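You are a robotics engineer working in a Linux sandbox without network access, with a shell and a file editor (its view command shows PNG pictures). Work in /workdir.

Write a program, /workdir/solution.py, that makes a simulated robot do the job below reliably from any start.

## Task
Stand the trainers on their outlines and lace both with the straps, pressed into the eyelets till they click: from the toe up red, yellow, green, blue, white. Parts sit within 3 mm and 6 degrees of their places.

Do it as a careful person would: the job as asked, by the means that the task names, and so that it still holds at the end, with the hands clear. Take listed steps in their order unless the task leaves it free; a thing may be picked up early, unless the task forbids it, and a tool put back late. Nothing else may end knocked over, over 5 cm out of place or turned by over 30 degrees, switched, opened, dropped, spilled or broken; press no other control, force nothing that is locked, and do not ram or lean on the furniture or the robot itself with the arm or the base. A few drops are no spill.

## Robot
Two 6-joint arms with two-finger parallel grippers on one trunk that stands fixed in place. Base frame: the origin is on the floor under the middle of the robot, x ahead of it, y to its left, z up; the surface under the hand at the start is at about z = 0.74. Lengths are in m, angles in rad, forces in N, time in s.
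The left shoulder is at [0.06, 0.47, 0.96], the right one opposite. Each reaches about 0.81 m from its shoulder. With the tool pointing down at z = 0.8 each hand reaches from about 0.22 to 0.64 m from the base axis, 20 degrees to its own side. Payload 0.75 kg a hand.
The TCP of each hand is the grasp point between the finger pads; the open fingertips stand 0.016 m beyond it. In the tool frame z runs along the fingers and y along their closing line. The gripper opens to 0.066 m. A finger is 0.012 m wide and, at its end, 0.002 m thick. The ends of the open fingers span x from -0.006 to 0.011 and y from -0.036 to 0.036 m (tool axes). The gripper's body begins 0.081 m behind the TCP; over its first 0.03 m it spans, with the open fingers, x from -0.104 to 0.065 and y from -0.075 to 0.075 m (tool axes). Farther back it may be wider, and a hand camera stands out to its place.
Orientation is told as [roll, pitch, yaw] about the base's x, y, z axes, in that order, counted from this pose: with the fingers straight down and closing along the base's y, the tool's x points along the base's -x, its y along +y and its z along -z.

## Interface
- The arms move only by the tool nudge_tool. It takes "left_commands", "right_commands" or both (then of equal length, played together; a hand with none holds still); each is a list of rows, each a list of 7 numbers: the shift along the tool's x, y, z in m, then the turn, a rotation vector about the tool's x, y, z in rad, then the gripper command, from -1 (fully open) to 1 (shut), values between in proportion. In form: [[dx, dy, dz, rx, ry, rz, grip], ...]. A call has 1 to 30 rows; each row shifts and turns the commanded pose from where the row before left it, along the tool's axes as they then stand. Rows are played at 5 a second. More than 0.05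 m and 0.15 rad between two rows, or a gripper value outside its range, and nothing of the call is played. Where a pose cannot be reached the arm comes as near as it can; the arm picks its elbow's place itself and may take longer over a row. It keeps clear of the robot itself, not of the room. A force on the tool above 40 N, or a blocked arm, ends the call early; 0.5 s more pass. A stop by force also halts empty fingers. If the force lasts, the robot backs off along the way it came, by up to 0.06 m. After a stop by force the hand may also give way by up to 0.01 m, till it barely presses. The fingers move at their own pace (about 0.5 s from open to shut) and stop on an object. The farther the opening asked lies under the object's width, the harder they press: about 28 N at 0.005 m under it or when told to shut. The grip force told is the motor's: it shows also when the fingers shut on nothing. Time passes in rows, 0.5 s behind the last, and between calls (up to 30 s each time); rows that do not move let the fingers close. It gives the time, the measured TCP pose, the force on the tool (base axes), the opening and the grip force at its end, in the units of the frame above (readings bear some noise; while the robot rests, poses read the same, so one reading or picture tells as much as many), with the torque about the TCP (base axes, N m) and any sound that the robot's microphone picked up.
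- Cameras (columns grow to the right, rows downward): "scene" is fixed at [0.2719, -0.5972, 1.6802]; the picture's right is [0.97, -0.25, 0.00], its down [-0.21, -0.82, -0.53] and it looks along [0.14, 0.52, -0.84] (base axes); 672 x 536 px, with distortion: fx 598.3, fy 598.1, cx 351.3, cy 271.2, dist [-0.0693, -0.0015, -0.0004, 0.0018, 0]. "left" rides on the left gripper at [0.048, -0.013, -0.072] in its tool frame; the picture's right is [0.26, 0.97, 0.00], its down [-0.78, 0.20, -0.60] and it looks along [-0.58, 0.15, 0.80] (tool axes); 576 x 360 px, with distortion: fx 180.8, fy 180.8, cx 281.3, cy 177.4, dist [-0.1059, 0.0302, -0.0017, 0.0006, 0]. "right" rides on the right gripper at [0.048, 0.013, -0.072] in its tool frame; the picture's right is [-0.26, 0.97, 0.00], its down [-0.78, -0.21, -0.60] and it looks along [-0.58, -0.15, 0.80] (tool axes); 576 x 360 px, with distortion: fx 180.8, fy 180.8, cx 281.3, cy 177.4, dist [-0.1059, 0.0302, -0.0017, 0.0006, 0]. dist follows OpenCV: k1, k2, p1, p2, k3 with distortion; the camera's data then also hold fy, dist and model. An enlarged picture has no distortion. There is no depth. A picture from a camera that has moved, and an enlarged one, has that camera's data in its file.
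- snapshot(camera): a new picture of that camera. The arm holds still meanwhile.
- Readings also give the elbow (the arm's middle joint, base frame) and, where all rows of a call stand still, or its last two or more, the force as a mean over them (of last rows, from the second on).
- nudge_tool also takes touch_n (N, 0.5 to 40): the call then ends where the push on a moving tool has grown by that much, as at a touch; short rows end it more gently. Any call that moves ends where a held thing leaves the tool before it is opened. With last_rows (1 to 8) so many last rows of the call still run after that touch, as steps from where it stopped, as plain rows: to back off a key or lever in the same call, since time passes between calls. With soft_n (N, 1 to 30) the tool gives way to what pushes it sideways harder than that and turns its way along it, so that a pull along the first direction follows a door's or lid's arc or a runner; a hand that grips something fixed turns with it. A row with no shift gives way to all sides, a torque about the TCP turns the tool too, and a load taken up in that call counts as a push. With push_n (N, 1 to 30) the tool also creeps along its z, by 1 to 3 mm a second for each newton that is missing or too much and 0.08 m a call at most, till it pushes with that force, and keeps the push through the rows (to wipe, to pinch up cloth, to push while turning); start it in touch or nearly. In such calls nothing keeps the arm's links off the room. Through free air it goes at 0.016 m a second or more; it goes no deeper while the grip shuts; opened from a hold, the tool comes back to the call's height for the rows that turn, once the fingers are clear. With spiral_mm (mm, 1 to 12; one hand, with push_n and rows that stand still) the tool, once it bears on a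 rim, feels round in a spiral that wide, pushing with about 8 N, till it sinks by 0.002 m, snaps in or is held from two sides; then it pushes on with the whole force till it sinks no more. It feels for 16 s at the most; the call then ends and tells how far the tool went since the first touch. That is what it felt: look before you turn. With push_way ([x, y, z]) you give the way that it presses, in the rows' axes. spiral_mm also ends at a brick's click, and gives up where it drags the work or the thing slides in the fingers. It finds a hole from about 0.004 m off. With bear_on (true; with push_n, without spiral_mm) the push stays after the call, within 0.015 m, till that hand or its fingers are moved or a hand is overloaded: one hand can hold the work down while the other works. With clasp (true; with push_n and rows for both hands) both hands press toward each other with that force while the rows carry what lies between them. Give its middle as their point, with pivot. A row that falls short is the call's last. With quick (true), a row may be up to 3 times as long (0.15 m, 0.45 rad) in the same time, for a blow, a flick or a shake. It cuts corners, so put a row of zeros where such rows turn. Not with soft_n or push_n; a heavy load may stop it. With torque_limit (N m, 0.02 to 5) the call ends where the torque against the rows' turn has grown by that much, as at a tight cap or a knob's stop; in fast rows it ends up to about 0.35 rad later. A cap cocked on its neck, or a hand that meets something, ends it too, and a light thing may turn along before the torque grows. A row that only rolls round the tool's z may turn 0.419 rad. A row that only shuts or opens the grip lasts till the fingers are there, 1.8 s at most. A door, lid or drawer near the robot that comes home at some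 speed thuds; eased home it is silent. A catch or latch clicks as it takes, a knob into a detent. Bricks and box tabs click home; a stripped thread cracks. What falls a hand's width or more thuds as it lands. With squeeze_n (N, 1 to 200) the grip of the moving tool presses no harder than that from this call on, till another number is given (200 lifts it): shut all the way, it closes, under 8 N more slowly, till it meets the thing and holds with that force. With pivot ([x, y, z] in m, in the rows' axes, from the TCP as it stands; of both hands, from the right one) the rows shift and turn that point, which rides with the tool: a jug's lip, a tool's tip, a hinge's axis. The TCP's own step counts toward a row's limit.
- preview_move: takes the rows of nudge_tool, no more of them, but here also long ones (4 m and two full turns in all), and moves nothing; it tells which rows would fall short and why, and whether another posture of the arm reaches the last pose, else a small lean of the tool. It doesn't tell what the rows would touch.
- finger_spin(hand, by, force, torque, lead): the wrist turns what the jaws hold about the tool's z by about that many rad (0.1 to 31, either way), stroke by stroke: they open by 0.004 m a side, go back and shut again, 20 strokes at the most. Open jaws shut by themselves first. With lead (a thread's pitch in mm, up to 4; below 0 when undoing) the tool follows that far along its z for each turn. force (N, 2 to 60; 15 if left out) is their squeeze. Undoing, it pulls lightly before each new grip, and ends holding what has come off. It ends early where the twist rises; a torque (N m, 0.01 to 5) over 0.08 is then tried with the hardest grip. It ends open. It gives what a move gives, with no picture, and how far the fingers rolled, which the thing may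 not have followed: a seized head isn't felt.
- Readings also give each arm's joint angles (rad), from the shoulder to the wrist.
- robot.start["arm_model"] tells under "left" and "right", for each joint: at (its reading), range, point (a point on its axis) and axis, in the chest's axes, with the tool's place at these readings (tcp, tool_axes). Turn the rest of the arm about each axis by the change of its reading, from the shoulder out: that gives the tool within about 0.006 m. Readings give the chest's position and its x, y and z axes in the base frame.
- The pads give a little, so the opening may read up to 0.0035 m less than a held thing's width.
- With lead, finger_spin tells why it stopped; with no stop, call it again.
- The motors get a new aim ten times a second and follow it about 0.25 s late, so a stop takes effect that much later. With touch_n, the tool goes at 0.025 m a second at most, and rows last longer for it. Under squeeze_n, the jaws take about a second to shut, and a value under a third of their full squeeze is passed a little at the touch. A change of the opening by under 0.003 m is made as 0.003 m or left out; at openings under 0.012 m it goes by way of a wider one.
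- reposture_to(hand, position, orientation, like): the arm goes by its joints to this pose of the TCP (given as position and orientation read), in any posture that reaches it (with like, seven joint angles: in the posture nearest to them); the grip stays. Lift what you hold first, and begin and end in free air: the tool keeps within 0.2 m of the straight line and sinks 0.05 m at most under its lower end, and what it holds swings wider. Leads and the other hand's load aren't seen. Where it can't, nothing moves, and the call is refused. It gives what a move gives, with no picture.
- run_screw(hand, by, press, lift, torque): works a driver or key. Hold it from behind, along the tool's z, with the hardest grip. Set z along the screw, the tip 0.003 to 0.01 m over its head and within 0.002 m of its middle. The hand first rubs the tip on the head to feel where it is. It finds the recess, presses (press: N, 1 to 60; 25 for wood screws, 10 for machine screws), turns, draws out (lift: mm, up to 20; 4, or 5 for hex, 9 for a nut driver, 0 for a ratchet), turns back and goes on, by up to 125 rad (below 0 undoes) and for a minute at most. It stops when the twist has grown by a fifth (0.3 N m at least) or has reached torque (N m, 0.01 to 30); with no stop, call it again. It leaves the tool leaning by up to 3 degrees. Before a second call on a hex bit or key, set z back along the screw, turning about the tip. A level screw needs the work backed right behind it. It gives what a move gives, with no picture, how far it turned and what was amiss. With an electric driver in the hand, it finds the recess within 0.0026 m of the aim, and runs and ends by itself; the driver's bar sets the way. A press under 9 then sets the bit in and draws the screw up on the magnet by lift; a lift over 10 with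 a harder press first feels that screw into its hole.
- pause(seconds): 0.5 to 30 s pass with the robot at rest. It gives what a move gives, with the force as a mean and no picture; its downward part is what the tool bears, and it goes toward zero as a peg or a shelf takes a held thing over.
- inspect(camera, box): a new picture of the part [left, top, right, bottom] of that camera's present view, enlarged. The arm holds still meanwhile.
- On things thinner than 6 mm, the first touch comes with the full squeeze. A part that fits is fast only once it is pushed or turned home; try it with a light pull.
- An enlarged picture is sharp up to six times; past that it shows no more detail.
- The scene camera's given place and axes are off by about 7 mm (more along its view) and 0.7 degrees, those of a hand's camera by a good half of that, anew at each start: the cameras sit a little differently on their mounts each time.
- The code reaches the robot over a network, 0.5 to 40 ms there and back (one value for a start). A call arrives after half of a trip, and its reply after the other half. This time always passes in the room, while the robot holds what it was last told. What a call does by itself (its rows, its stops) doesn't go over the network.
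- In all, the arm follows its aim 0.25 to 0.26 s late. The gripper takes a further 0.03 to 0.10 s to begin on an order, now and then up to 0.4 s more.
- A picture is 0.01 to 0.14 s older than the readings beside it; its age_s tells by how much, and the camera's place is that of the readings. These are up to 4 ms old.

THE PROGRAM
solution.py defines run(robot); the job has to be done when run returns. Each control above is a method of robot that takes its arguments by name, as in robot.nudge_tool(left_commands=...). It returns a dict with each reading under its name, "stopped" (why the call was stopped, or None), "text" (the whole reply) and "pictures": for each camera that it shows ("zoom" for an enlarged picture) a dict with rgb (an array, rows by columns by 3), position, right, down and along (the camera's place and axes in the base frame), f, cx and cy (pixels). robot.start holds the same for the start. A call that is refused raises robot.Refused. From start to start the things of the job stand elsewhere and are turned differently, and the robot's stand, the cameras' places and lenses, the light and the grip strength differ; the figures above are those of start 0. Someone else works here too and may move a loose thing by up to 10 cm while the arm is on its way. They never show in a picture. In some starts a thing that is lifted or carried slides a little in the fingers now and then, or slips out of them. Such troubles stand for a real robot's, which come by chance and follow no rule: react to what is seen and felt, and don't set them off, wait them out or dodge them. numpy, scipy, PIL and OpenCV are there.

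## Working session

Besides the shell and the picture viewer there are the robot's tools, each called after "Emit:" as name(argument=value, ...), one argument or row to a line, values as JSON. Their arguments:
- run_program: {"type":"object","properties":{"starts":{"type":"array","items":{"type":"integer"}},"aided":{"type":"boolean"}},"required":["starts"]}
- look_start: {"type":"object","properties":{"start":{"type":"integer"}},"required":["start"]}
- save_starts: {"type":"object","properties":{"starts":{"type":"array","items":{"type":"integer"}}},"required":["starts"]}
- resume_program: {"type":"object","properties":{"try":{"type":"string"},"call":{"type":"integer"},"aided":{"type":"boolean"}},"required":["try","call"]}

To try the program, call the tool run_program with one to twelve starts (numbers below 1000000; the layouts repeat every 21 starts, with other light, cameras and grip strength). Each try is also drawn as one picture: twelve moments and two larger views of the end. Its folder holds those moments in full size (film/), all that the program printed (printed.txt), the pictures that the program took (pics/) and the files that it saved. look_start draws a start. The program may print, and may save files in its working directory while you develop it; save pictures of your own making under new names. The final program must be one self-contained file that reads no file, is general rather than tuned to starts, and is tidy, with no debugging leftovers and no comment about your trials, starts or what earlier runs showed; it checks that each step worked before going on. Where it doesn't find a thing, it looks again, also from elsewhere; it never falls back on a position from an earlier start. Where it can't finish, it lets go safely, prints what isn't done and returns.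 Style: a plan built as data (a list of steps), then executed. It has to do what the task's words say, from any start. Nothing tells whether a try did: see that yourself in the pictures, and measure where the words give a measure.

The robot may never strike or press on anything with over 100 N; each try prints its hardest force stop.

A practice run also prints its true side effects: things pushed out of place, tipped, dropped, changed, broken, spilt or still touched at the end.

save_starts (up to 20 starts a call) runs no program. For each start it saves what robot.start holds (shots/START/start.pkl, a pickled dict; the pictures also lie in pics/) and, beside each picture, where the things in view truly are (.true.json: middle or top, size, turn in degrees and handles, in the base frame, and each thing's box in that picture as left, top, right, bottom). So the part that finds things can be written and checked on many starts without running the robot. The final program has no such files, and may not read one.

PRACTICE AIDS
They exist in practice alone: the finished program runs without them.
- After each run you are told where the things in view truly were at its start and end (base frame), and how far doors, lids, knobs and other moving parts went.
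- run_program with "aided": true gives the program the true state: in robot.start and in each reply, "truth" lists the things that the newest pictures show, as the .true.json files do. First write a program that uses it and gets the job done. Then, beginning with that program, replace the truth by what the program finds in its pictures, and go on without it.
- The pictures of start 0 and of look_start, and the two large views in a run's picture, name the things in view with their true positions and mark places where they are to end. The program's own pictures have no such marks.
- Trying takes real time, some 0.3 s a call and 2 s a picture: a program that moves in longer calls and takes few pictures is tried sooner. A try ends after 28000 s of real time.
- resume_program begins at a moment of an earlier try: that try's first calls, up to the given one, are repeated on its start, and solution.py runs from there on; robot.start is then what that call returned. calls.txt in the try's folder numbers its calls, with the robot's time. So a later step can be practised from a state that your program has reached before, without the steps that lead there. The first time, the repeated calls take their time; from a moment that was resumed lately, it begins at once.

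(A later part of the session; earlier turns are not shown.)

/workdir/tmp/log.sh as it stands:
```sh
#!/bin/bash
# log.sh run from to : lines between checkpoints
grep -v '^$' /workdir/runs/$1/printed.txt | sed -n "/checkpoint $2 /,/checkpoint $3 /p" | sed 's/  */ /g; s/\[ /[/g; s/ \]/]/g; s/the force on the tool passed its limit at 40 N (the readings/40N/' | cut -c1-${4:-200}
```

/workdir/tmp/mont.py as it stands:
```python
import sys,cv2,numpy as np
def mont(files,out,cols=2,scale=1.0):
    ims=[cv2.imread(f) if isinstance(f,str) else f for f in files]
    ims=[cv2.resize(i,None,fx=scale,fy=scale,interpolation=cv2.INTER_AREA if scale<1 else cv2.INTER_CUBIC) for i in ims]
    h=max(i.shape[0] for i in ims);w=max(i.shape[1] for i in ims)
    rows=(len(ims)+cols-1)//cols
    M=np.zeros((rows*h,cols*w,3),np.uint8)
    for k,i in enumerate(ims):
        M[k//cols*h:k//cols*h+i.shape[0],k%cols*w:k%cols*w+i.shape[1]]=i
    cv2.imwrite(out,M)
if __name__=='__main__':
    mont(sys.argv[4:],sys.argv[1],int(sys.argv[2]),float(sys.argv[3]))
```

```bash
cd /workdir; for s in 21 22 33 34 4 5 8 18; do echo "## $s"; grep -E 'checkpoint|FAILED|Error' runs/035_start$s/printed.txt | awk '/checkpoint/{printf "%s:%d ", $3, $7; next} {print ""; print substr($0,1,150)}'; echo; done; tmp/log.sh 035_start18 8 9 150 | head -70
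```

```text
## 21
1:4 2:12 3:30 4:55 5:78 6:104 7:113 8:167 9:240 10:282 11:353 12:396 13:435 14:518 15:593 16:676 17:729 18:740 19:751 
## 22
1:4 2:12 3:30 4:76 5:98 6:125 7:134 8:208 9:251 10:302 11:344 12:419 
ATTEMPT FAILED the green strap of the right trainer is not laced

STEP FAILED: too long ('lace', 'right', 'green')

## 33
1:6 2:14 3:31 4:57 5:81 6:106 7:114 8:167 9:246 10:290 11:359 12:464 13:506 
ATTEMPT FAILED the blue strap of the left trainer is out of reach

ATTEMPT FAILED the blue strap of the left trainer is out of reach

ATTEMPT FAILED the blue strap of the left trainer is out of reach

STEP FAILED ('lace', 'left', 'blue') the blue strap of the left trainer is out of reach

## 34
1:6 2:14 3:32 4:57 5:80 6:109 7:118 8:249 9:322 10:390 11:460 12:524 13:604 14:643 15:702 16:826 17:937 18:949 19:960 
## 4
1:4 2:12 3:29 4:54 5:77 6:103 7:111 8:209 9:250 10:290 11:388 12:426 13:468 
ATTEMPT FAILED the blue strap of the left trainer is out of reach

ATTEMPT FAILED the blue strap of the left trainer is out of reach

ATTEMPT FAILED the blue strap of the left trainer is out of reach

STEP FAILED ('lace', 'left', 'blue') the blue strap of the left trainer is out of reach

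## 5
1:4 2:12 3:30 4:53 5:76 6:105 7:114 8:156 9:236 10:280 11:359 12:433 13:551 
ATTEMPT FAILED the blue strap of the left trainer is out of reach

ATTEMPT FAILED the blue strap of the left trainer is out of reach

ATTEMPT FAILED the blue strap of the left trainer is out of reach

STEP FAILED ('lace', 'left', 'blue') the blue strap of the left trainer is out of reach

## 8
1:4 2:12 3:30 4:55 5:79 6:108 7:117 8:194 9:270 10:312 11:386 12:472 13:548 14:626 
ATTEMPT FAILED the blue strap of the right trainer was not found

ATTEMPT FAILED the blue strap of the right trainer was not found

STEP FAILED: too long ('lace', 'right', 'blue')

## 18
1:4 2:11 3:28 4:53 5:77 6:104 7:112 8:184 
ATTEMPT FAILED the red strap of the right trainer was not found

ATTEMPT FAILED the red strap of the right trainer was not found

ATTEMPT FAILED the red strap of the right trainer was not found

STEP FAILED ('lace', 'right', 'red') the red strap of the right trainer was not found

== checkpoint 8 call 180 t 184.5 lace left red
190s scene_hints red strap of the right trainer [[(0.732), (0.295)], [(0.725), (0.247)]]
196s confirm True sup 0.94/149 [0.724 0.292 0.742] yaw-64 up[-0.9 -0.44 0.01]
 grasp S-ends slant54 lean0 flip-1 askew15 trouble 0.14 kerb -50.0 jams 0
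199s track True sup 0.90/198 [4. -0.7 -41.] [1. 0.7 -0.]
201s track True sup 0.93/208 [-2.9 -1.9 -25.1] [0.2 -0. -0.6]
202s track True sup 0.97/150 [0.1 -1.2 -14.5] [1.2 -0.9 0.5]
204s pinch True w14.8
206s ease 30 -> 31.3
206s check_hold True w14.8 sup 0.99/79 [-0.4 -1.8 -4.] [-1.4 1.2 0.5]
206s lift True w14.8
208s note left thud stopped in row 6 (left hand): the held thing left the tool; the commanded pose is now the F [-22.8 9.5 -4.7]
208s measure None
208s thread False [258.5 -214.7 78.6] [15.7 -118.4 -122.2] F[-22.8 9.5 -4.7]
213s seek_near False [0.731 0.288 0.74]
219s scene_hints red strap of the right trainer [[(0.539), (0.015)]]
227s seek_near False [0.539 0.015 0.756]
229s seek_near False [0.667 0.21 0.741]
231s seek_near False [0.628 0.38 0.741]
233s seek_near False [0.478 0.362 0.741]
234s seek_near False [0.477 0.202 0.741]
237s seek_near False [0.308 0.363 0.741]
239s seek_near False [0.306 0.183 0.741]
241s seek_near False [0.295 0.003 0.741]
245s seek_near False [0.731 0.288 0.74]
251s scene_hints red strap of the right trainer [[(0.537), (-0.01)]]
258s seek_near False [0.537 -0.01 0.755]
261s seek_near False [0.667 0.21 0.741]
262s seek_near False [0.628 0.38 0.741]
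265s seek_near False [0.478 0.362 0.741]
267s seek_near False [0.477 0.202 0.741]
269s seek_near False [0.308 0.363 0.741]
271s seek_near False [0.306 0.183 0.741]
273s seek_near False [0.295 0.003 0.741]
ATTEMPT FAILED the red strap of the right trainer was not found
276s seek_near False [0.731 0.288 0.74]
283s scene_hints red strap of the right trainer [[(0.539), (0.015)], [(0.527), (-0.042)]]
290s seek_near False [0.539 0.015 0.756]
291s seek_near False [0.527 -0.042 0.755]
294s seek_near False [0.667 0.21 0.741]
296s seek_near False [0.628 0.38 0.741]
298s seek_near False [0.478 0.362 0.741]
300s seek_near False [0.477 0.202 0.741]
302s seek_near False [0.308 0.363 0.741]
304s seek_near False [0.306 0.183 0.741]
306s seek_near False [0.295 0.003 0.741]
309s seek_near False [0.731 0.288 0.74]
316s scene_hints red strap of the right trainer [[(0.539), (0.017)], [(0.527), (-0.042)]]
323s seek_near False [0.539 0.017 0.756]
325s seek_near False [0.527 -0.042 0.755]
328s seek_near False [0.667 0.21 0.741]
329s seek_near False [0.628 0.38 0.741]
331s seek_near False [0.478 0.362 0.741]
333s seek_near False [0.477 0.202 0.741]
336s seek_near False [0.308 0.363 0.741]
338s seek_near False [0.306 0.183 0.741]
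339s seek_near False [0.295 0.003 0.741]
ATTEMPT FAILED the red strap of the right trainer was not found
343s seek_near False [0.731 0.288 0.74]
349s scene_hints red strap of the right trainer [[(0.539), (0.015)]]
356s seek_near False [0.539 0.015 0.756]
359s seek_near False [0.667 0.21 0.741]
361s seek_near False [0.628 0.38 0.741]
362s seek_near False [0.478 0.362 0.741]
364s seek_near False [0.477 0.202 0.741]
367s seek_near False [0.308 0.363 0.741]
369s seek_near False [0.306 0.183 0.741]
370s seek_near False [0.295 0.003 0.741]
374s seek_near False [0.731 0.288 0.74]
380s scene_hints red strap of the right trainer [[(0.539), (0.015)]]
```

```bash
cd /workdir; tmp/log.sh 035_start22 12 13 140 | grep -v 'track True' | head -60; echo; tmp/log.sh 035_start33 13 14 140 | grep -v 'track True'| head -40
```

```text
== checkpoint 12 call 374 t 419.5 lace left green
424s scene_hints green strap of the right trainer [[(0.495), (0.345)], [(0.504), (0.523)], [(0.387), (0.503)], [(0.729), (0.578)]]
430s confirm True sup 0.94/164 [0.501 0.348 0.744] yaw-3 up[-0.05 -1. 0.01]
 grasp S-ends slant54 lean0 flip-1 askew10 trouble 0.68 kerb 4.9 jams 0
435s track False sup 0.49/127 [-0.3 -1.3 -47.6] [0.2 0. -0.3]
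435s pinch False w27.2
440s confirm True sup 0.98/170 [0.501 0.348 0.745] yaw-3 up[-0.05 -1. 0.01]
 grasp S-ends slant66 lean0 flip1 askew10 trouble 0.92 kerb 3.5 jams 0
457s pinch False w11.2
464s confirm True sup 0.97/167 [0.501 0.348 0.745] yaw-3 up[-0.05 -1. 0.01]
 grasp S-ends slant54 lean0 flip-1 askew10 trouble 0.65 kerb 4.9 jams 0
470s track False sup 0.43/100 [3.4 0.2 -39.6] [-0.4 -0.3 0.]
470s pinch False w26.0
476s confirm True sup 0.97/170 [0.501 0.348 0.745] yaw-3 up[-0.05 -1. 0.02]
 grasp S-ends slant54 lean0 flip-1 askew10 trouble 0.63 kerb 4.4 jams 0
482s track False sup 0.49/125 [0.6 0.7 -44.3] [-0.2 -0.2 -0.1]
482s pinch False w26.0
487s confirm True sup 0.96/167 [0.501 0.348 0.745] yaw-3 up[-0.06 -1. 0.02]
 grasp S-ends slant66 lean0 flip1 askew21 trouble 0.41 kerb 5.8 jams 0
498s note left stopped in row 1 (left hand): 40N F [-1.5 -0.7 4.9]
498s pinch False w6.8
506s confirm True sup 0.97/168 [0.501 0.347 0.745] yaw-3 up[-0.05 -1. 0.02]
 grasp S-ends slant66 lean0 flip1 askew10 trouble 0.87 kerb 3.5 jams 0
517s pinch False w0.0
524s confirm True sup 0.98/171 [0.501 0.348 0.745] yaw-3 up[-0.05 -1. 0.01]
 grasp S-ends slant54 lean0 flip-1 askew10 trouble 0.65 kerb 4.8 jams 0
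531s track False sup 0.32/68 [4.8 0.1 -39.] [-0.1 -0.6 0.4]
531s pinch False w26.0
537s confirm True sup 0.95/167 [0.501 0.348 0.745] yaw-3 up[-0.05 -1. 0.02]
 grasp S-hgt slant90 lean-28 flip-1 askew22 trouble 0.53 kerb 8.2 jams 0
546s pinch False w0.0
552s confirm True sup 0.96/167 [0.5 0.348 0.745] yaw-3 up[-0.05 -1. 0.01]
 grasp S-ends slant54 lean0 flip-1 askew10 trouble 0.61 kerb 4.0 jams 0
558s track False sup 0.48/124 [2.8 1.9 -44.3] [0.1 -0.3 0.1]
558s pinch False w26.0
564s confirm True sup 0.96/170 [0.501 0.348 0.745] yaw-3 up[-0.05 -1. 0.02]
 grasp S-ends slant66 lean0 flip1 askew21 trouble 0.42 kerb 5.8 jams 0
575s note left stopped in row 1 (left hand): 40N F [1.3 1.6 -0.2]
575s pinch False w0.0
583s confirm True sup 0.97/167 [0.501 0.347 0.745] yaw-3 up[-0.06 -1. 0.02]
 grasp L-ends slant50 lean0 flip1 askew0 trouble 1.53 kerb 4.6 jams 0
594s note left stopped in row 1 (left hand): the force on the tool passed its limit at 50 N (the readings F [-1.4 1.6 -0.2]
594s pinch False w18.0
602s confirm True sup 0.97/169 [0.501 0.348 0.745] yaw-3 up[-0.06 -1. 0.02]
 grasp S-hgt slant90 lean-28 flip-1 askew22 trouble 0.49 kerb 8.3 jams 0
612s pinch False w0.0
618s confirm True sup 0.97/169 [0.501 0.348 0.745] yaw-3 up[-0.06 -1. 0.02]
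 grasp S-ends slant54 lean0 flip-1 askew10 trouble 0.62 kerb 4.2 jams 0
624s track False sup 0.50/127 [0.5 0.3 -49.3] [0.5 0.2 0.1]
624s pinch False w26.0
630s confirm True sup 0.97/170 [0.501 0.348 0.745] yaw-3 up[-0.06 -1. 0.02]
 grasp S-ends slant66 lean0 flip1 askew21 trouble 0.42 kerb 5.8 jams 0
641s pinch False w0.0
ATTEMPT FAILED the green strap of the right trainer is not laced
648s confirm True sup 0.99/171 [0.501 0.348 0.745] yaw-3 up[-0.06 -1. 0.02]
 grasp S-hgt slant90 lean-28 flip-1 askew22 trouble 0.51 kerb 8.0 jams 0
658s pinch False w0.0
664s confirm True sup 0.97/169 [0.501 0.347 0.744] yaw-3 up[-0.05 -1. 0.02]
 grasp S-ends slant66 lean0 flip1 askew21 trouble 0.46 kerb 5.8 jams 0
675s note left stopped in row 7 (left hand): 40N F [-2.8 0.3 4.5]

== checkpoint 13 call 450 t 506.8 lace right green
512s scene_hints blue strap of the left trainer [[(0.569), (-0.323)]]
517s confirm True sup 0.96/138 [0.576 -0.325 0.753] yaw156 up[0. -0.02 1.]
 grasp L-ends slant46 lean0 flip1 askew0 trouble 0.01 kerb -6.1 jams 0
527s pinch True w15.1
528s note right stopped in row 4 (right hand): the force on the tool passed its limit at 40 N (the reading F [3.3 -0.4 0.3]
528s ease 30 -> 1.7
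528s lift False w15.1
536s confirm False sup 0.33/26 [0.532 -0.342 0.755] yaw168 up[0. 0. -1.]
536s confirm True sup 0.93/155 [0.514 -0.334 0.756] yaw161 up[0.03 -0.01 1.]
 grasp S-fork slant0 lean-0 flip-1 askew0 trouble 0.00 kerb -3.7 jams 1
540s track False sup 0.15/23 [2.7 -1. -46.3] [-0.1 0.2 0.8]
540s pinch False w18.8
543s confirm True sup 0.92/140 [0.517 -0.317 0.75] yaw119 up[0.37 0.35 0.86]
ATTEMPT FAILED the blue strap of the left trainer is out of reach
545s confirm True sup 0.90/137 [0.516 -0.317 0.75] yaw119 up[0.37 0.35 0.86]
ATTEMPT FAILED the blue strap of the left trainer is out of reach
547s confirm True sup 0.89/136 [0.517 -0.317 0.75] yaw119 up[0.37 0.35 0.86]
ATTEMPT FAILED the blue strap of the left trainer is out of reach
STEP FAILED ('lace', 'left', 'blue') the blue strap of the left trainer is out of reach
RSS MB 282 cpu 79.108799
```

```bash
cd /workdir; tmp/log.sh 035_start4 13 14 140 | grep -v 'track True' | head -16; echo; tmp/log.sh 035_start5 13 14 140 | grep -v 'track True'| head -40; echo;  tmp/log.sh 035_start8 14 15 140 | grep -v 'track True'| head -40; grep -h 'left the tool' runs/035*/printed.txt | cut -c1-100
```

```text
== checkpoint 13 call 403 t 468.6 lace right green
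474s scene_hints blue strap of the left trainer [[(0.71), (-0.357)], [(0.406), (-0.53)], [(0.441), (-0.513)], [(0.412), (-0.493)]]
480s confirm True sup 0.96/159 [0.726 -0.361 0.744] yaw47 up[0.73 -0.68 0.01]
 grasp S-ends slant134 lean0 flip1 askew15 trouble 0.06 kerb -50.0 jams 0
490s pinch False w0.0
497s confirm True sup 0.94/147 [0.757 -0.377 0.745] yaw75 up[0.97 -0.26 -0.01]
 grasp S-ends slant134 lean0 flip1 askew15 trouble 0.75 kerb -50.0 jams 0
506s pinch False w0.0
512s confirm True sup 0.92/149 [0.775 -0.374 0.745] yaw58 up[0.85 -0.53 -0.01]
ATTEMPT FAILED the blue strap of the left trainer is out of reach
514s confirm True sup 0.93/152 [0.776 -0.374 0.745] yaw58 up[0.85 -0.53 -0.01]
ATTEMPT FAILED the blue strap of the left trainer is out of reach
516s confirm True sup 0.91/149 [0.775 -0.374 0.744] yaw58 up[0.85 -0.53 -0.01]
ATTEMPT FAILED the blue strap of the left trainer is out of reach
STEP FAILED ('lace', 'left', 'blue') the blue strap of the left trainer is out of reach
RSS MB 351 cpu 71.012003

== checkpoint 13 call 463 t 551.2 lace right green
556s scene_hints blue strap of the left trainer [[(0.505), (-0.362)], [(0.432), (-0.561)], [(0.399), (-0.52)]]
561s confirm True sup 0.98/129 [0.509 -0.365 0.754] yaw83 up[-0.01 0. 1.]
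 grasp L-ends slant46 lean0 flip1 askew0 trouble 0.00 kerb -7.9 jams 0
572s pinch True w15.0
573s note right stopped in row 3 (right hand): the force on the tool passed its limit at 40 N (the reading F [-2.3 -0.9 1.]
573s ease 30 -> 2.4
573s lift False w15.0
580s confirm True sup 0.98/129 [0.51 -0.364 0.755] yaw83 up[0.02 0. 1.]
 grasp S-fork slant0 lean-0 flip1 askew0 trouble 0.00 kerb -2.5 jams 1
592s pinch True w7.8
593s note right stopped in row 6 (right hand): the force on the tool passed its limit at 40 N (the reading F [0.2 -2.9 7.3]
593s ease 33 -> 4.0
593s lift False w8.0
601s confirm True sup 0.97/128 [0.51 -0.364 0.755] yaw-97 up[0.06 0.01 1.]
 grasp S-fork slant0 lean-0 flip1 askew0 trouble 0.00 kerb -2.3 jams 2
613s pinch True w7.8
619s note right stopped in row 2 (right hand): the force on the tool passed its limit at 40 N (the reading F [1. 0.6 3.3]
631s lever None w8.3
632s note right stopped in row 6 (right hand): the force on the tool passed its limit at 44 N (the reading F [4.4 1.1 -2.4]
632s ease 36 -> 2.9
632s lift False w8.0
640s confirm True sup 0.88/125 [0.514 -0.364 0.757] yaw84 up[0.31 -0. 0.95]
ATTEMPT FAILED the blue strap of the left trainer is out of reach
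642s confirm True sup 0.87/125 [0.514 -0.364 0.757] yaw84 up[0.31 -0. 0.95]
ATTEMPT FAILED the blue strap of the left trainer is out of reach
645s confirm True sup 0.87/125 [0.515 -0.364 0.758] yaw84 up[0.3 -0. 0.95]
ATTEMPT FAILED the blue strap of the left trainer is out of reach
STEP FAILED ('lace', 'left', 'blue') the blue strap of the left trainer is out of reach
RSS MB 323 cpu 90.684315

== checkpoint 14 call 500 t 626.0 lace left blue
631s scene_hints blue strap of the right trainer [[(0.481), (0.293)], [(0.524), (0.428)], [(0.551), (0.45)], [(0.722), (0.518)]]
636s confirm True sup 0.94/136 [0.48 0.289 0.754] yaw9 up[0.02 0.02 1.]
 grasp L-ends slant46 lean0 flip1 askew0 trouble 0.06 kerb -7.4 jams 0
648s pinch True w15.3
650s note left stopped in row 5 (left hand): the held thing left the tool; the commanded pose is now the F [4.2 -3. -0.1]
650s ease 30 -> 29.8
650s lift False w0.0
659s confirm True sup 0.95/138 [0.481 0.289 0.754] yaw9 up[0.02 0.02 1.]
 grasp S-fork slant0 lean-0 flip1 askew0 trouble 0.00 kerb -2.1 jams 1
668s pinch True w9.0
670s note left stopped in row 6 (left hand): 40N F [-11.1 4.4 -2.6]
670s ease 33 -> 6.6
672s note left stopped in row 6 (left hand): the held thing left the tool; the commanded pose is now the F [-0.6 -0.1 1.4]
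672s ease 33 -> 33.5
672s lift False w0.0
678s confirm True sup 0.94/137 [0.48 0.289 0.754] yaw9 up[0.02 0.01 1.]
 grasp S-fork slant0 lean-0 flip1 askew0 trouble 0.00 kerb -1.8 jams 2
687s pinch True w9.0
697s lever None w8.2
699s ease 36 -> 18.0
699s lift False w3.8
705s confirm False sup 0.26/25 [0.515 0.302 0.755] yaw160 up[0. 0. -1.]
705s confirm False sup 0.38/21 [0.532 0.457 0.755] yaw80 up[0. -0. -1.]
705s confirm False sup 0.35/18 [0.515 0.302 0.755] yaw160 up[0. 0. -1.]
705s confirm False sup 0.25/15 [0.553 0.436 0.744] yaw-16 up[-0.28 -0.96 0.]
705s seek_near False [0.481 0.29 0.74]
711s scene_hints blue strap of the right trainer [[(0.515), (0.294)], [(0.523), (0.429)], [(0.551), (0.45)], [(0.744), (0.527)]]
721s confirm False sup 0.25/33 [0.489 0.308 0.754] yaw165 up[0. 0. 1.]
721s confirm False sup 0.24/36 [0.524 0.453 0.755] yaw80 up[0. -0. -1.]
721s confirm False sup 0.34/22 [0.487 0.308 0.754] yaw165 up[0. 0. 1.]
721s seek_near False [0.515 0.294 0.756]
725s confirm False sup 0.40/52 [0.523 0.426 0.754] yaw98 up[0. 0. 1.]
725s confirm False sup 0.33/22 [0.486 0.286 0.754] yaw172 up[0. 0. 1.]
725s confirm False sup 0.35/46 [0.523 0.44 0.754] yaw82 up[0. 0. 1.]
725s confirm False sup 0.18/14 [0.485 0.596 0.757] yaw56 up[0.83 -0.56 0.]
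725s seek_near False [0.523 0.429 0.756]
729s confirm False sup 0.39/12 [0.497 0.285 0.744] yaw16 up[0.28 -0.96 0.]
729s confirm False sup 0.22/15 [0.499 0.612 0.754] yaw128 up[0. 0. 1.]
729s seek_near False [0.551 0.45 0.756]
208s note left thud stopped in row 6 (left hand): the held thing left the tool; the commanded pose i
130s note right  stopped in row 5 (right hand): the held thing left the tool; the commanded pose is 
474s note left  stopped in row 2 (left hand): the held thing left the tool; the commanded pose is no
650s note left  stopped in row 5 (left hand): the held thing left the tool; the commanded pose is no
672s note left  stopped in row 6 (left hand): the held thing left the tool; the commanded pose is no
```

```bash
cd /workdir; tmp/log.sh 035_start8 7 8 200 | tail -22; tmp/log.sh 035_start4 13 14 140 | head -16; ls runs/035_start22/o*43[0-9]s* runs/035_start4/o*4[89][0-9]s* runs/035_start8/o*70[0-9]s* runs/035_start33/o*5[34][0-9]s*
```

```text
153s put_aside True [0.414 -0.275 0.744] yaw-100 up[-0.98 0.18 -0.01]
 grasp L-ends slant54 lean0 flip1 askew0 trouble 0.00 kerb -99.0 jams 0
164s track True sup 0.97/258 [1. -0.5 -46.4] [0.5 0.5 -0.1]
165s track True sup 0.99/263 [0.7 -1.4 -23.9] [0.4 0.4 0.1]
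167s track True sup 0.97/262 [0.8 -2. -12.4] [-0.1 0.1 -0.2]
168s track True sup 0.96/260 [0.4 -1.4 -9.2] [0.3 0.1 -0.2]
170s pinch True w14.7
172s ease 30 -> 33.4
172s check_hold True w14.7 sup 0.98/273 [-0.1 -1.3 -0.7] [-2.9 0.1 0.3]
172s lift True w14.7
180s measure [-1.5 9.5 23.3] [-2.9 -0.5 1.6] shoe [-0.9 -0.6 -2.9] [-0. 0.2 0.1] hold True w14.7 sup 0.95/212 [-0.2 -4. -0.4] [-6.1 -0.8 2.]
181s measure [-0.5 4.1 16.6] [0. 0.2 -0.] shoe [-1.1 -0.3 -3.] [0.1 0.3 0.2] hold True w14.7 sup 0.92/220 [-0.2 -4. -0.3] [-6. -0.8 2.1]
183s measure [0.5 -0.7 13.1] [-0.2 -0.3 -0.2] shoe [-0.8 -0.4 -2.7] [0.1 0.1 0.2] hold True w14.7 sup 0.91/216 [-0.2 -4. -0.3] [-6. -0.8 2.]
185s measure [0.1 -0.6 1.2] [-1.7 0.2 -0.7] shoe [-0.8 -0.4 -2.8] [0.1 -0. 0.4] hold True w14.7 sup 0.81/198 [-0.2 -4.3 -0.2] [-7.7 -0.6 1.4]
187s note right snap F [2.3 2.2 14.7]
188s press None [-0.1 -0.5 0.2] [-1.8 0.4 -0.4] F[1.4 1.9 -1.5]
189s ease 8 -> 1.8
189s measure [-0. -0.9 0.2] [-1.6 0. -0.9] shoe [-2.9 -2.9 -1.1] [-0.3 0.2 0.4] hold True w14.7 sup 0.80/198 [0.1 -4.5 -0.2] [-7.9 -1.2 1.2]
190s ease -3 -> 2.0
190s is_fast True w14.7
194s thread True [-1.7 20.1 16.4] [-1.6 0.3 -0.8] F[12.1 12.9 -6.4]
== checkpoint 8 call 186 t 194.7 lace left red
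== checkpoint 13 call 403 t 468.6 lace right green
474s scene_hints blue strap of the left trainer [[(0.71), (-0.357)], [(0.406), (-0.53)], [(0.441), (-0.513)], [(0.412), (-0.493)]]
480s confirm True sup 0.96/159 [0.726 -0.361 0.744] yaw47 up[0.73 -0.68 0.01]
 grasp S-ends slant134 lean0 flip1 askew15 trouble 0.06 kerb -50.0 jams 0
484s track True sup 0.96/241 [-2.4 4.6 -41.3] [-0.1 0. 0.3]
486s track True sup 0.96/235 [3.5 -1.1 -21.8] [-0.4 0.4 -0.3]
487s track True sup 0.96/211 [5.1 -3.4 -12.9] [-0.8 0.4 -0.1]
488s track True sup 0.96/201 [5.6 -2.6 -12.9] [-0.7 0.5 -0.4]
490s pinch False w0.0
497s confirm True sup 0.94/147 [0.757 -0.377 0.745] yaw75 up[0.97 -0.26 -0.01]
 grasp S-ends slant134 lean0 flip1 askew15 trouble 0.75 kerb -50.0 jams 0
500s track True sup 0.93/238 [-2. -0.1 -46.] [0.1 0.5 0.3]
502s track True sup 0.94/223 [6.7 1.1 -22.6] [0.1 0.5 0.2]
503s track True sup 0.94/202 [5.6 -1.6 -12.6] [-2.2 0.9 -2.6]
504s track True sup 0.97/195 [5.5 -1.5 -12.3] [-3.6 0.2 -1.8]
506s pinch False w0.0
runs/035_start22/o155_430s_green_seek94.jpg
runs/035_start22/o156_435s_green_track49.jpg
runs/035_start33/o185_536s_blue_seek32.jpg
runs/035_start33/o186_536s_blue_seek93.jpg
runs/035_start33/o187_540s_blue_track15.jpg
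runs/035_start33/o188_543s_blue_seek92.jpg
runs/035_start33/o189_545s_blue_seek90.jpg
runs/035_start33/o190_547s_blue_seek89.jpg
runs/035_start4/o167_480s_blue_seek96.jpg
runs/035_start4/o168_484s_blue_track96.jpg
runs/035_start4/o169_486s_blue_track96.jpg
runs/035_start4/o170_487s_blue_track96.jpg
runs/035_start4/o171_488s_blue_track96.jpg
runs/035_start4/o172_497s_blue_seek94.jpg
runs/035_start8/o210_705s_blue_seek26.jpg
runs/035_start8/o211_705s_blue_seek38.jpg
runs/035_start8/o212_705s_blue_seek35.jpg
runs/035_start8/o213_705s_blue_seek25.jpg
```

```bash
cd /workdir; python tmp/mont.py tmp/a.jpg 3 0.8 runs/035_start22/o155* runs/035_start22/o156* runs/035_start33/o186* runs/035_start33/o188* runs/035_start4/o171* runs/035_start8/o210*; tmp/log.sh 035_start8 8 9 160 | head -8; ls runs/035_start8/o*_{18,19,2[0-9]}[0-9]s*red* | head -40; grep -n 'pop\|snap' runs/035_start8/printed.txt | cut -c1-60
```

```text
== checkpoint 8 call 186 t 194.7 lace left red
200s scene_hints red strap of the right trainer [[(0.321), (0.125)]]
203s confirm True sup 0.93/149 [0.321 0.12 0.745] yaw-95 up[-1. 0.1 -0.]
 grasp S-hgt slant90 lean0 flip1 askew0 trouble 0.00 kerb -50.0 jams 0
209s track True sup 0.98/166 [0.6 0.9 -46.5] [0.3 0.2 0.6]
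210s track True sup 0.96/174 [-1.4 -0.6 -22.7] [0.1 -0.3 0.1]
212s track True sup 0.94/176 [-0.1 -0.7 -12.6] [0. 0. 0.4]
214s pinch True w9.9
runs/035_start8/o066_180s_red_hold95.jpg
runs/035_start8/o068_181s_red_hold92.jpg
runs/035_start8/o070_183s_red_hold91.jpg
runs/035_start8/o072_185s_red_hold81.jpg
runs/035_start8/o074_189s_red_hold80.jpg
runs/035_start8/o076_203s_red_seek93.jpg
runs/035_start8/o077_209s_red_track98.jpg
runs/035_start8/o078_210s_red_track96.jpg
runs/035_start8/o079_212s_red_track94.jpg
runs/035_start8/o080_216s_red_hold96.jpg
runs/035_start8/o081_225s_red_hold96.jpg
runs/035_start8/o082_241s_red_track96.jpg
runs/035_start8/o083_242s_red_track96.jpg
runs/035_start8/o084_243s_red_track96.jpg
runs/035_start8/o085_248s_red_hold97.jpg
runs/035_start8/o086_256s_red_hold93.jpg
runs/035_start8/o088_258s_red_hold95.jpg
runs/035_start8/o090_259s_red_hold95.jpg
runs/035_start8/o092_260s_red_hold94.jpg
runs/035_start8/o094_262s_red_hold85.jpg
runs/035_start8/o096_265s_red_hold82.jpg
60:187s note right snap  F [ 2.3  2.2 14.7]
93:264s note left snap  F [ 3.4 -6.6 11.2]
114:303s note right pop  F [0.  1.2 7.5]
116:305s note right snap  F [ 1.6  0.4 15. ]
148:379s note left snap  F [ 4.6 -7.9 10.9]
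183:464s note right snap  F [-2.9 -0.7 15.6]
216:541s note left snap  F [-1.   1.9 13. ]
250:618s note right snap  F [-1.4 -3.   8.1]ls: cannot access 'runs/035_start8/o*_19[0-9]s*red*': No such file or directory
```

View /workdir/tmp/a.jpg

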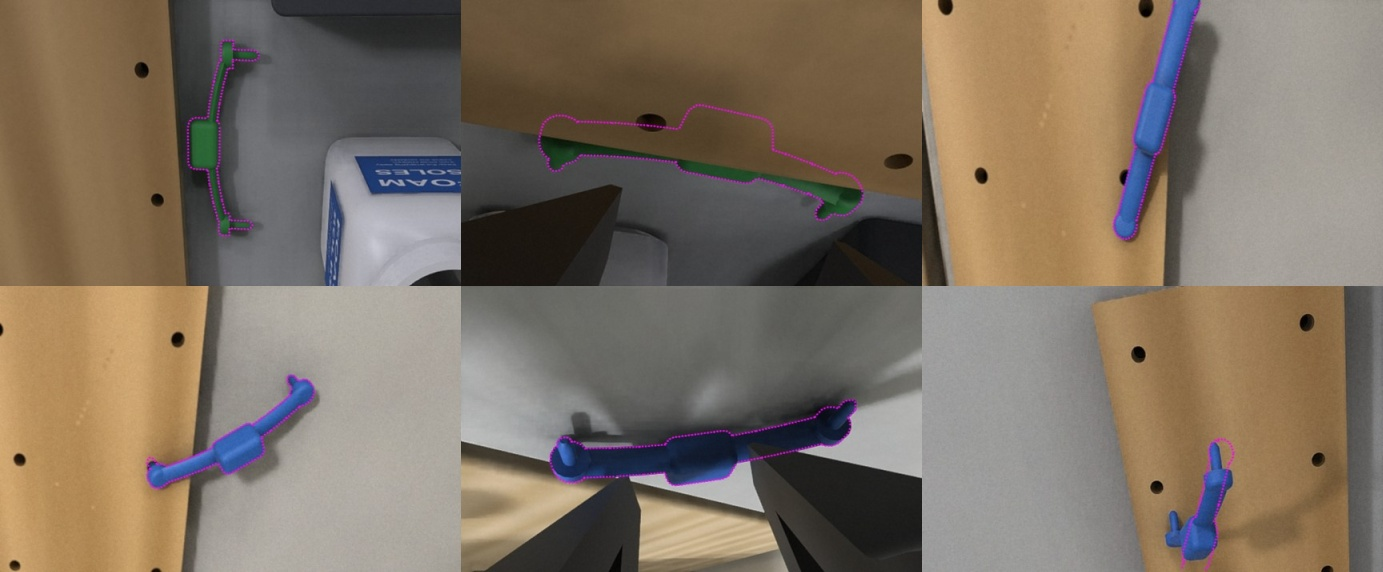

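```bash
cd /workdir; tmp/log.sh 035_start8 9 10 200 | grep -v track | tail -18; python tmp/mont.py tmp/a.jpg 3 0.8 runs/035_start8/o074* $(ls runs/035_start8/o*_{29[0-9],30[0-9]}s_yellow_hold* | tail -5)
```

```text
 grasp L-ends slant46 lean0 flip1 askew0 trouble 0.05 kerb -7.8 jams 0
292s pinch True w14.7
294s ease 30 -> 30.7
294s check_hold True w14.7 sup 0.96/292 [-0.1 2.7 -1.4] [1. -0.1 -0.]
294s lift True w14.7
297s measure [-1.7 9.5 24.5] [-1.5 0.2 0.4] shoe [-2.8 -2.3 -2.8] [0.1 0.1 0.3] hold True w14.7 sup 0.97/234 [-0.1 2.9 -1.3] [-0.3 -0.3 0.6]
299s measure [-0.2 5.7 17.2] [0.2 0.4 0.4] shoe [-3.1 -2.2 -2.7] [0.2 0.3 0.3] hold True w14.7 sup 0.94/246 [-0.2 3. -1.3] [-0.2 -0.5 0.8]
300s measure [-0.8 0.3 11.5] [0.2 -0. -0.2] shoe [-2.7 -2.3 -2.6] [0.1 0.2 0.4] hold True w14.7 sup 0.93/246 [-0.2 3.1 -1.2] [-0.1 -0.5 0.9]
303s note right pop F [0. 1.2 7.5]
303s measure [0.3 -1.1 1.3] [-0.6 0.4 -0.5] shoe [-3.1 -2.5 -2.7] [0.2 0.1 0.5] hold True w14.7 sup 0.86/225 [-0.1 3. -1.2] [-0.6 -0.2 0.3]
305s note right snap F [1.6 0.4 15.]
306s press None [-0.1 -1. -0.3] [-0.8 0.4 -0.4] F[-5.2 -4.6 -1.9]
307s ease 8 -> 0.7
307s measure [-0.1 -1. -0.2] [-1.7 0. -0.4] shoe [-3.1 -3. -2.] [0.2 0. 0.3] hold True w14.7 sup 0.82/211 [0. 2.7 -1.1] [-2.1 -0.8 0.6]
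308s ease -2 -> 0.7
308s is_fast True w14.7
311s thread True [-0.2 15.4 17.4] [-1.5 0. -0.6] F[13.1 13.5 -6.5]
== checkpoint 10 call 275 t 312.1 lace left yellow
```

View /workdir/tmp/a.jpg

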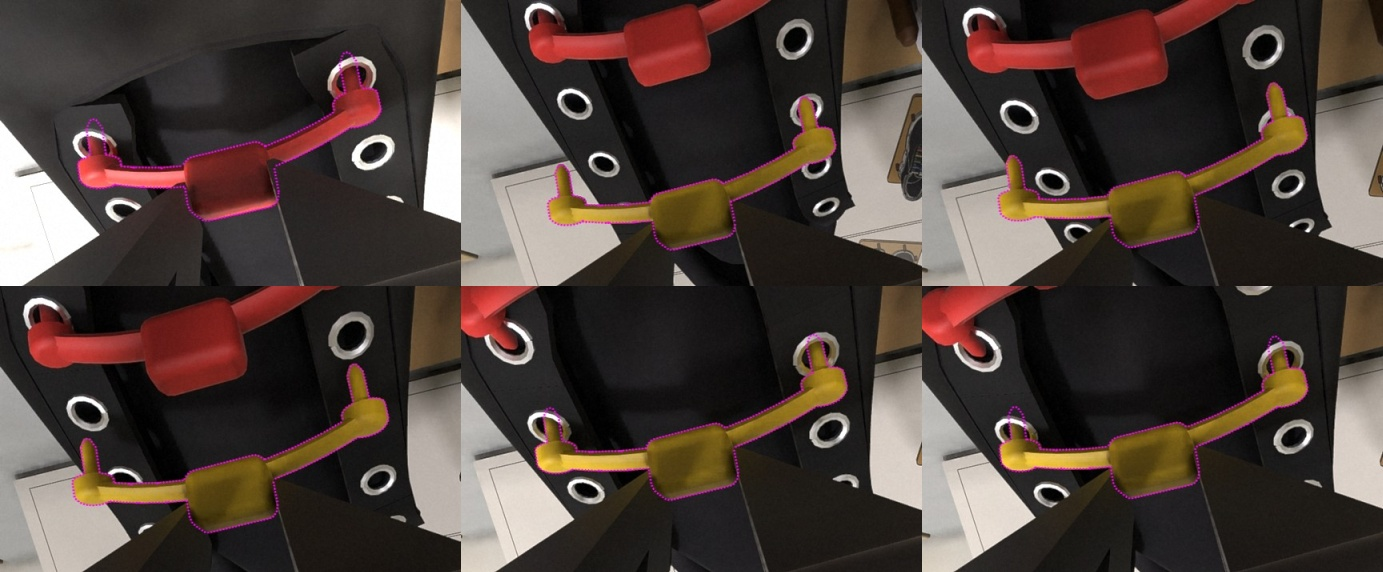

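```bash
cd /workdir; cat > tmp/pull.py <<'EOF'
import re,sys,glob,numpy as np
num=lambda s:np.array([float(x) for x in re.findall(r'-?\d+\.?\d*',s)])
for f in sorted(sum((glob.glob(f'/workdir/runs/{r}*/printed.txt') for r in sys.argv[1:]),[])):
    L=[l for l in open(f).read().split('\n') if l]
    for i,l in enumerate(L):
        if ' press ' in l:
            j=max(k for k in range(i) if ' measure ' in L[k]); m0=L[j]
            snap=[x for x in L[j-2:i] if 'snap' in x]; late=any('snap' in x for x in L[j:i])
            nxt=L[i+1:i+7]; e=[x for x in nxt if 'ease 8' in x]; m1=[x for x in nxt if ' measure ' in x]; fa=[x for x in nxt if 'is_fast' in x]
            a=num(m0.split('measure')[1].split('hold')[0]); 
            s=f"{f.split('/')[3][9:]:3s}{l.split()[0]:5s} off{a[:6]} "
            s+=f"{'snap' if late else 'early' if snap else 'NOSNAP'} {num(snap[0].split('F')[1])[2] if snap else 0:.0f} "
            if e:
                b=num(m1[0].split('measure')[1].split('hold')[0]); s+=f"rise {e[0].split()[-1]} off{b[[1,2,3]]} shoe{(b[6:9]-a[6:9]).round(1)} {'POP' if any('pop' in x for x in nxt) else ''} {fa[0].split()[2]}"
            print(re.sub(r' +',' ',s).replace('[ ','[').replace(' ]',']'))
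EOF
python tmp/pull.py 035; grep -c pop runs/035*/printed.txt
```

```text
18 177s off[0.1 -0.9 1.4 -0.3 0.5 -0.] snap 10 rise 1.1 off[-0.8 -0.1 -1.9] shoe[-1.9 -0.8 0.8] True
21 160s off[0.1 -1.3 1.2 -0.5 0.4 -0.3] snap 15 rise 0.1 off[-1.1 -0.1 -1.8] shoe[-1. -0.3 0.] True
21 233s off[-0.3 -1.7 1.2 -0.3 -0.1 0.4] snap 17 rise 4.5 off[-1.1 -0. -0.9] shoe[0.1 2. 4.] True
21 275s off[-0.7 -1. 0.8 -0.7 0.3 -0.2] snap 11 rise 1.5 off[-0.9 -0.2 -1.] shoe[-0.3 -0.3 1.2] True
21 347s off[0.1 -1.1 1.4 -0.6 0. 0.5] snap 16 rise 1.3 off[-1.2 -0.2 -1.7] shoe[-1.7 2.2 1.4] True
21 389s off[-0.4 -0.5 1.2 -0. -0.2 -0.2] snap 12 rise 0.4 off[-0.7 -0.4 0.3] shoe[-0.6 0. 0.4] True
21 428s off[-0.4 -1.1 1.2 -0.3 -0.2 0.3] snap 11 rise 0.4 off[-1.1 -0.2 -1.8] shoe[-1.5 0.9 0.4] True
21 511s off[0.2 -1.6 0.9 -1.3 -0. -0.2] snap 14 rise 0.4 off[-1. -0.2 -1.4] shoe[-0.4 0. 0.1] True
21 586s off[-0. -0.7 1.1 -1.4 -0.3 0.] snap 13 rise 0.6 off[-1.1 -0.2 -1.4] shoe[-0.1 0.8 0.3] True
21 669s off[0.3 -1.3 0.9 -0.3 0.2 0.4] snap 10 rise 0.7 off[-1.7 -0.8 -2.7] shoe[-1.8 -0.4 1.3] True
21 722s off[0.1 -1.7 1.6 0.3 0.7 0.6] snap 15 rise 0.5 off[-1. -0.5 -2.] shoe[-0.4 0.2 0.6] True
22 202s off[-0.1 -1. 0.9 -1.1 0.5 -1.] snap 10 rise 0.9 off[-1.1 0.1 -1.6] shoe[-1.1 -0.7 0.4] True
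22 245s off[-0.5 -0.7 1.2 -0.4 0.2 -0.] snap 14 rise 0.8 off[-0.7 -0.1 0.1] shoe[-0.3 0.5 0.8] True
22 295s off[0.2 -1. 1.2 0.2 0.1 0.1] snap 13 rise 0.3 off[-0.7 -0.1 -0.9] shoe[-0.8 -0.8 -0.1] True
22 338s off[-0.3 -0.9 1.5 -0.5 -0.4 0.7] snap 10 rise 0.9 off[-1.1 -0.1 -1.8] shoe[0.6 1.7 1.2] True
22 413s off[-0.2 -0.4 1.1 -1. 0.1 0.5] snap 9 rise 0.2 off[-0.9 -0.1 -1.7] shoe[0.1 0.1 -0.1] True
33 161s off[0.4 -1.2 0.9 -0.5 -0. -0.2] snap 14 rise 1.3 off[-0.7 -0.5 0.8] shoe[-0.8 -0.1 1.2] True
33 240s off[-0.5 -0.9 2.3 -0.2 0.1 0.4] snap 9 rise 0.2 off[-1.1 -0.1 -1.6] shoe[0.1 1.8 0.2] True
33 283s off[0.5 -0.7 1.1 -0.8 -0.1 0.6] snap 9 rise 0.2 off[-1. -0.1 -1.4] shoe[-1.3 -0.3 0.1] True
33 353s off[-0.4 -1.4 1.4 -0.4 -0.2 0.5] snap 13 rise 0.4 off[-1.1 -0.1 -1.8] shoe[0.4 1.1 0.5] True
33 458s off[-1.4 0.2 3.5 -0.1 -0.2 -0.4] snap 12 rise 0.4 off[-1. -0.1 -1.8] shoe[-2.4 -2.3 0.5] True
33 500s off[-0.4 -1. 1.2 -0.4 0.3 -0.] snap 14 rise 0.3 off[-0.6 -0.2 0.5] shoe[-1.9 1.1 0.2] True
34 242s off[0.1 -1.1 1.3 -0.6 0.5 -0.2] snap 9 rise 1.5 off[-1. -0.1 -2.1] shoe[-0.4 -1.9 1.3] True
34 315s off[0.4 -1.1 1.5 0.2 0.2 0.5] snap 11 rise 1.7 off[-1.1 -0.1 -1.] shoe[-1.5 1.2 1.5] True
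34 384s off[0.5 -1.1 1.3 -0.5 0.3 -0.6] snap 11 rise 0.5 off[-0.9 -0.1 -2.1] shoe[-1.1 -0.7 0.5] True
34 453s off[-0.2 -1.6 1.3 -0.3 -0.5 0.7] snap 11 rise 1.8 off[-1.1 -0.1 -1.6] shoe[-0.1 1.1 1.6] True
34 517s off[0.3 -1.5 0.4 -0.4 -0.1 -0.1] snap 15 rise 0.4 off[-1.1 -0.8 -0.3] shoe[-0.2 -0.7 0.4] True
34 597s off[-0.1 -1.3 1.4 -0.7 -0.1 0.1] snap 14 rise 1.6 off[-1.2 -0.2 -2.1] shoe[0. -0.4 1.7] True
34 636s off[0.2 -1.3 1.3 -2.7 0.2 -0.3] snap 13 rise 1.2 off[-1. -0.2 -1.8] shoe[-0.8 -0.1 1.1] True
34 684s off[-1.7 -1.3 4.9 -0.5 -0.4 0.2] NOSNAP 0 
34 694s off[0.2 -0.6 1.2 -1.4 0.2 -0.1] snap 8 rise 5.4 off[-1.1 -0.2 -1.5] shoe[-0.3 -0.1 5.6] True
34 819s off[-0.3 -0.3 1.5 -0.6 -0.1 0.4] snap 9 rise 0.5 off[-0.7 -0.3 -2.] shoe[-0.3 -0.5 0.4] True
34 930s off[-0. -1.2 2.5 -0.4 0.4 -0.3] snap 12 rise 0.5 off[-0.9 -0.4 -3.4] shoe[-0.6 0. 0.6] True
4 202s off[0.4 -1.1 1.2 0.7 1. 0.] snap 10 rise 0.2 off[-0.9 0.2 0.] shoe[1.4 -1. 0.5] True
4 244s off[0. -0.7 1.4 -0.2 0.1 0.2] snap 14 rise -0.1 off[-0.5 -0.1 0.5] shoe[0. 0.2 -0.5] True
4 284s off[0.2 -0.5 1.5 -1. 1. -0.1] snap 16 rise 0.3 off[-1.1 -0.1 -1.3] shoe[0. -1.1 0.5] True
4 382s off[-0.7 -0.9 1.1 -0.5 0.3 -0.1] snap 14 rise 1.4 off[-0.5 -0.1 0.4] shoe[-0.1 0.5 1.4] True
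4 420s off[-0. -0.8 0.9 0.7 -0.2 -0.1] snap 11 rise 1.2 off[-0.6 -0.7 1.5] shoe[-0.2 -1.2 1.] True
4 461s off[0.2 -1.3 1.7 -4.7 -0.1 -0.1] snap 13 rise -0.5 off[-1.1 -0.2 -2.8] shoe[-1.7 1.3 -0.5] True
5 150s off[0.3 -1. 1.2 -0.6 0.2 -0.3] snap 10 rise 2.6 off[-0.8 -0. -0.9] shoe[-0.5 -0.3 2.4] True
5 229s off[0.1 -1.5 1.3 -0.4 -0.3 0.5] snap 16 rise 1.7 off[-1.1 -0.2 -1.9] shoe[0.1 1.1 1.8] True
5 274s off[-0.5 -0.8 1. -0.8 0.5 -0.5] snap 10 rise 1.9 off[-1.2 -0.2 -1.2] shoe[-1.8 -0.4 1.9] True
5 352s off[0.3 -1.3 1. -3. 0.3 -0.5] snap 14 rise 0.1 off[-1.2 -0.2 -2.5] shoe[-1. 1.1 0.5] True
5 427s off[-0.1 -0.9 1.5 -0.3 0.3 -0.8] snap 15 rise 1.7 off[-1. -0.2 -1.9] shoe[-1.7 -1.9 1.9] True
5 544s off[-0.3 -1.5 1.6 -0.8 0.1 0.4] snap 14 rise 1.0 off[-1.1 -0.2 -2.1] shoe[-1.5 1.9 1.2] True
8 188s off[0.1 -0.6 1.2 -1.7 0.2 -0.7] snap 15 rise 1.8 off[-0.9 0.2 -1.6] shoe[-2.1 -2.5 1.7] True
8 264s off[0.3 -1.3 0.9 -0.1 0.1 -0.2] snap 11 rise 0.1 off[-1.3 -0.2 -1.8] shoe[-0.9 2.3 0.1] True
8 306s off[0.3 -1.1 1.3 -0.6 0.4 -0.5] snap 15 rise 0.7 off[-1. -0.2 -1.7] shoe[0. -0.5 0.7] True
8 379s off[-0.4 -1.4 1.5 -0.3 0. 0.3] snap 11 rise 0.3 off[-1.1 -0.1 -1.5] shoe[0.3 0. 0.3] True
8 465s off[0.3 -1.5 1.2 -1.9 0.6 -0.3] snap 16 rise 0.8 off[-1.1 -0.2 -2.1] shoe[-0.2 0. 0.7] True
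8 542s off[0.1 -1. 1.5 -0.5 0.4 0.2] snap 13 rise 1.2 off[-1.2 -0.2 -2.] shoe[-0.3 0.3 0.9] True
8 619s off[-0.5 -0.9 1.1 -1.2 0.2 -0.4] snap 8 rise 0.9 off[-1. -0.2 -1.5] shoe[0. 0.4 1.1] True
runs/035_start18/printed.txt:0
runs/035_start21/printed.txt:0
runs/035_start22/printed.txt:0
runs/035_start33/printed.txt:0
runs/035_start34/printed.txt:0
runs/035_start4/printed.txt:0
runs/035_start5/printed.txt:0
runs/035_start8/printed.txt:1
```

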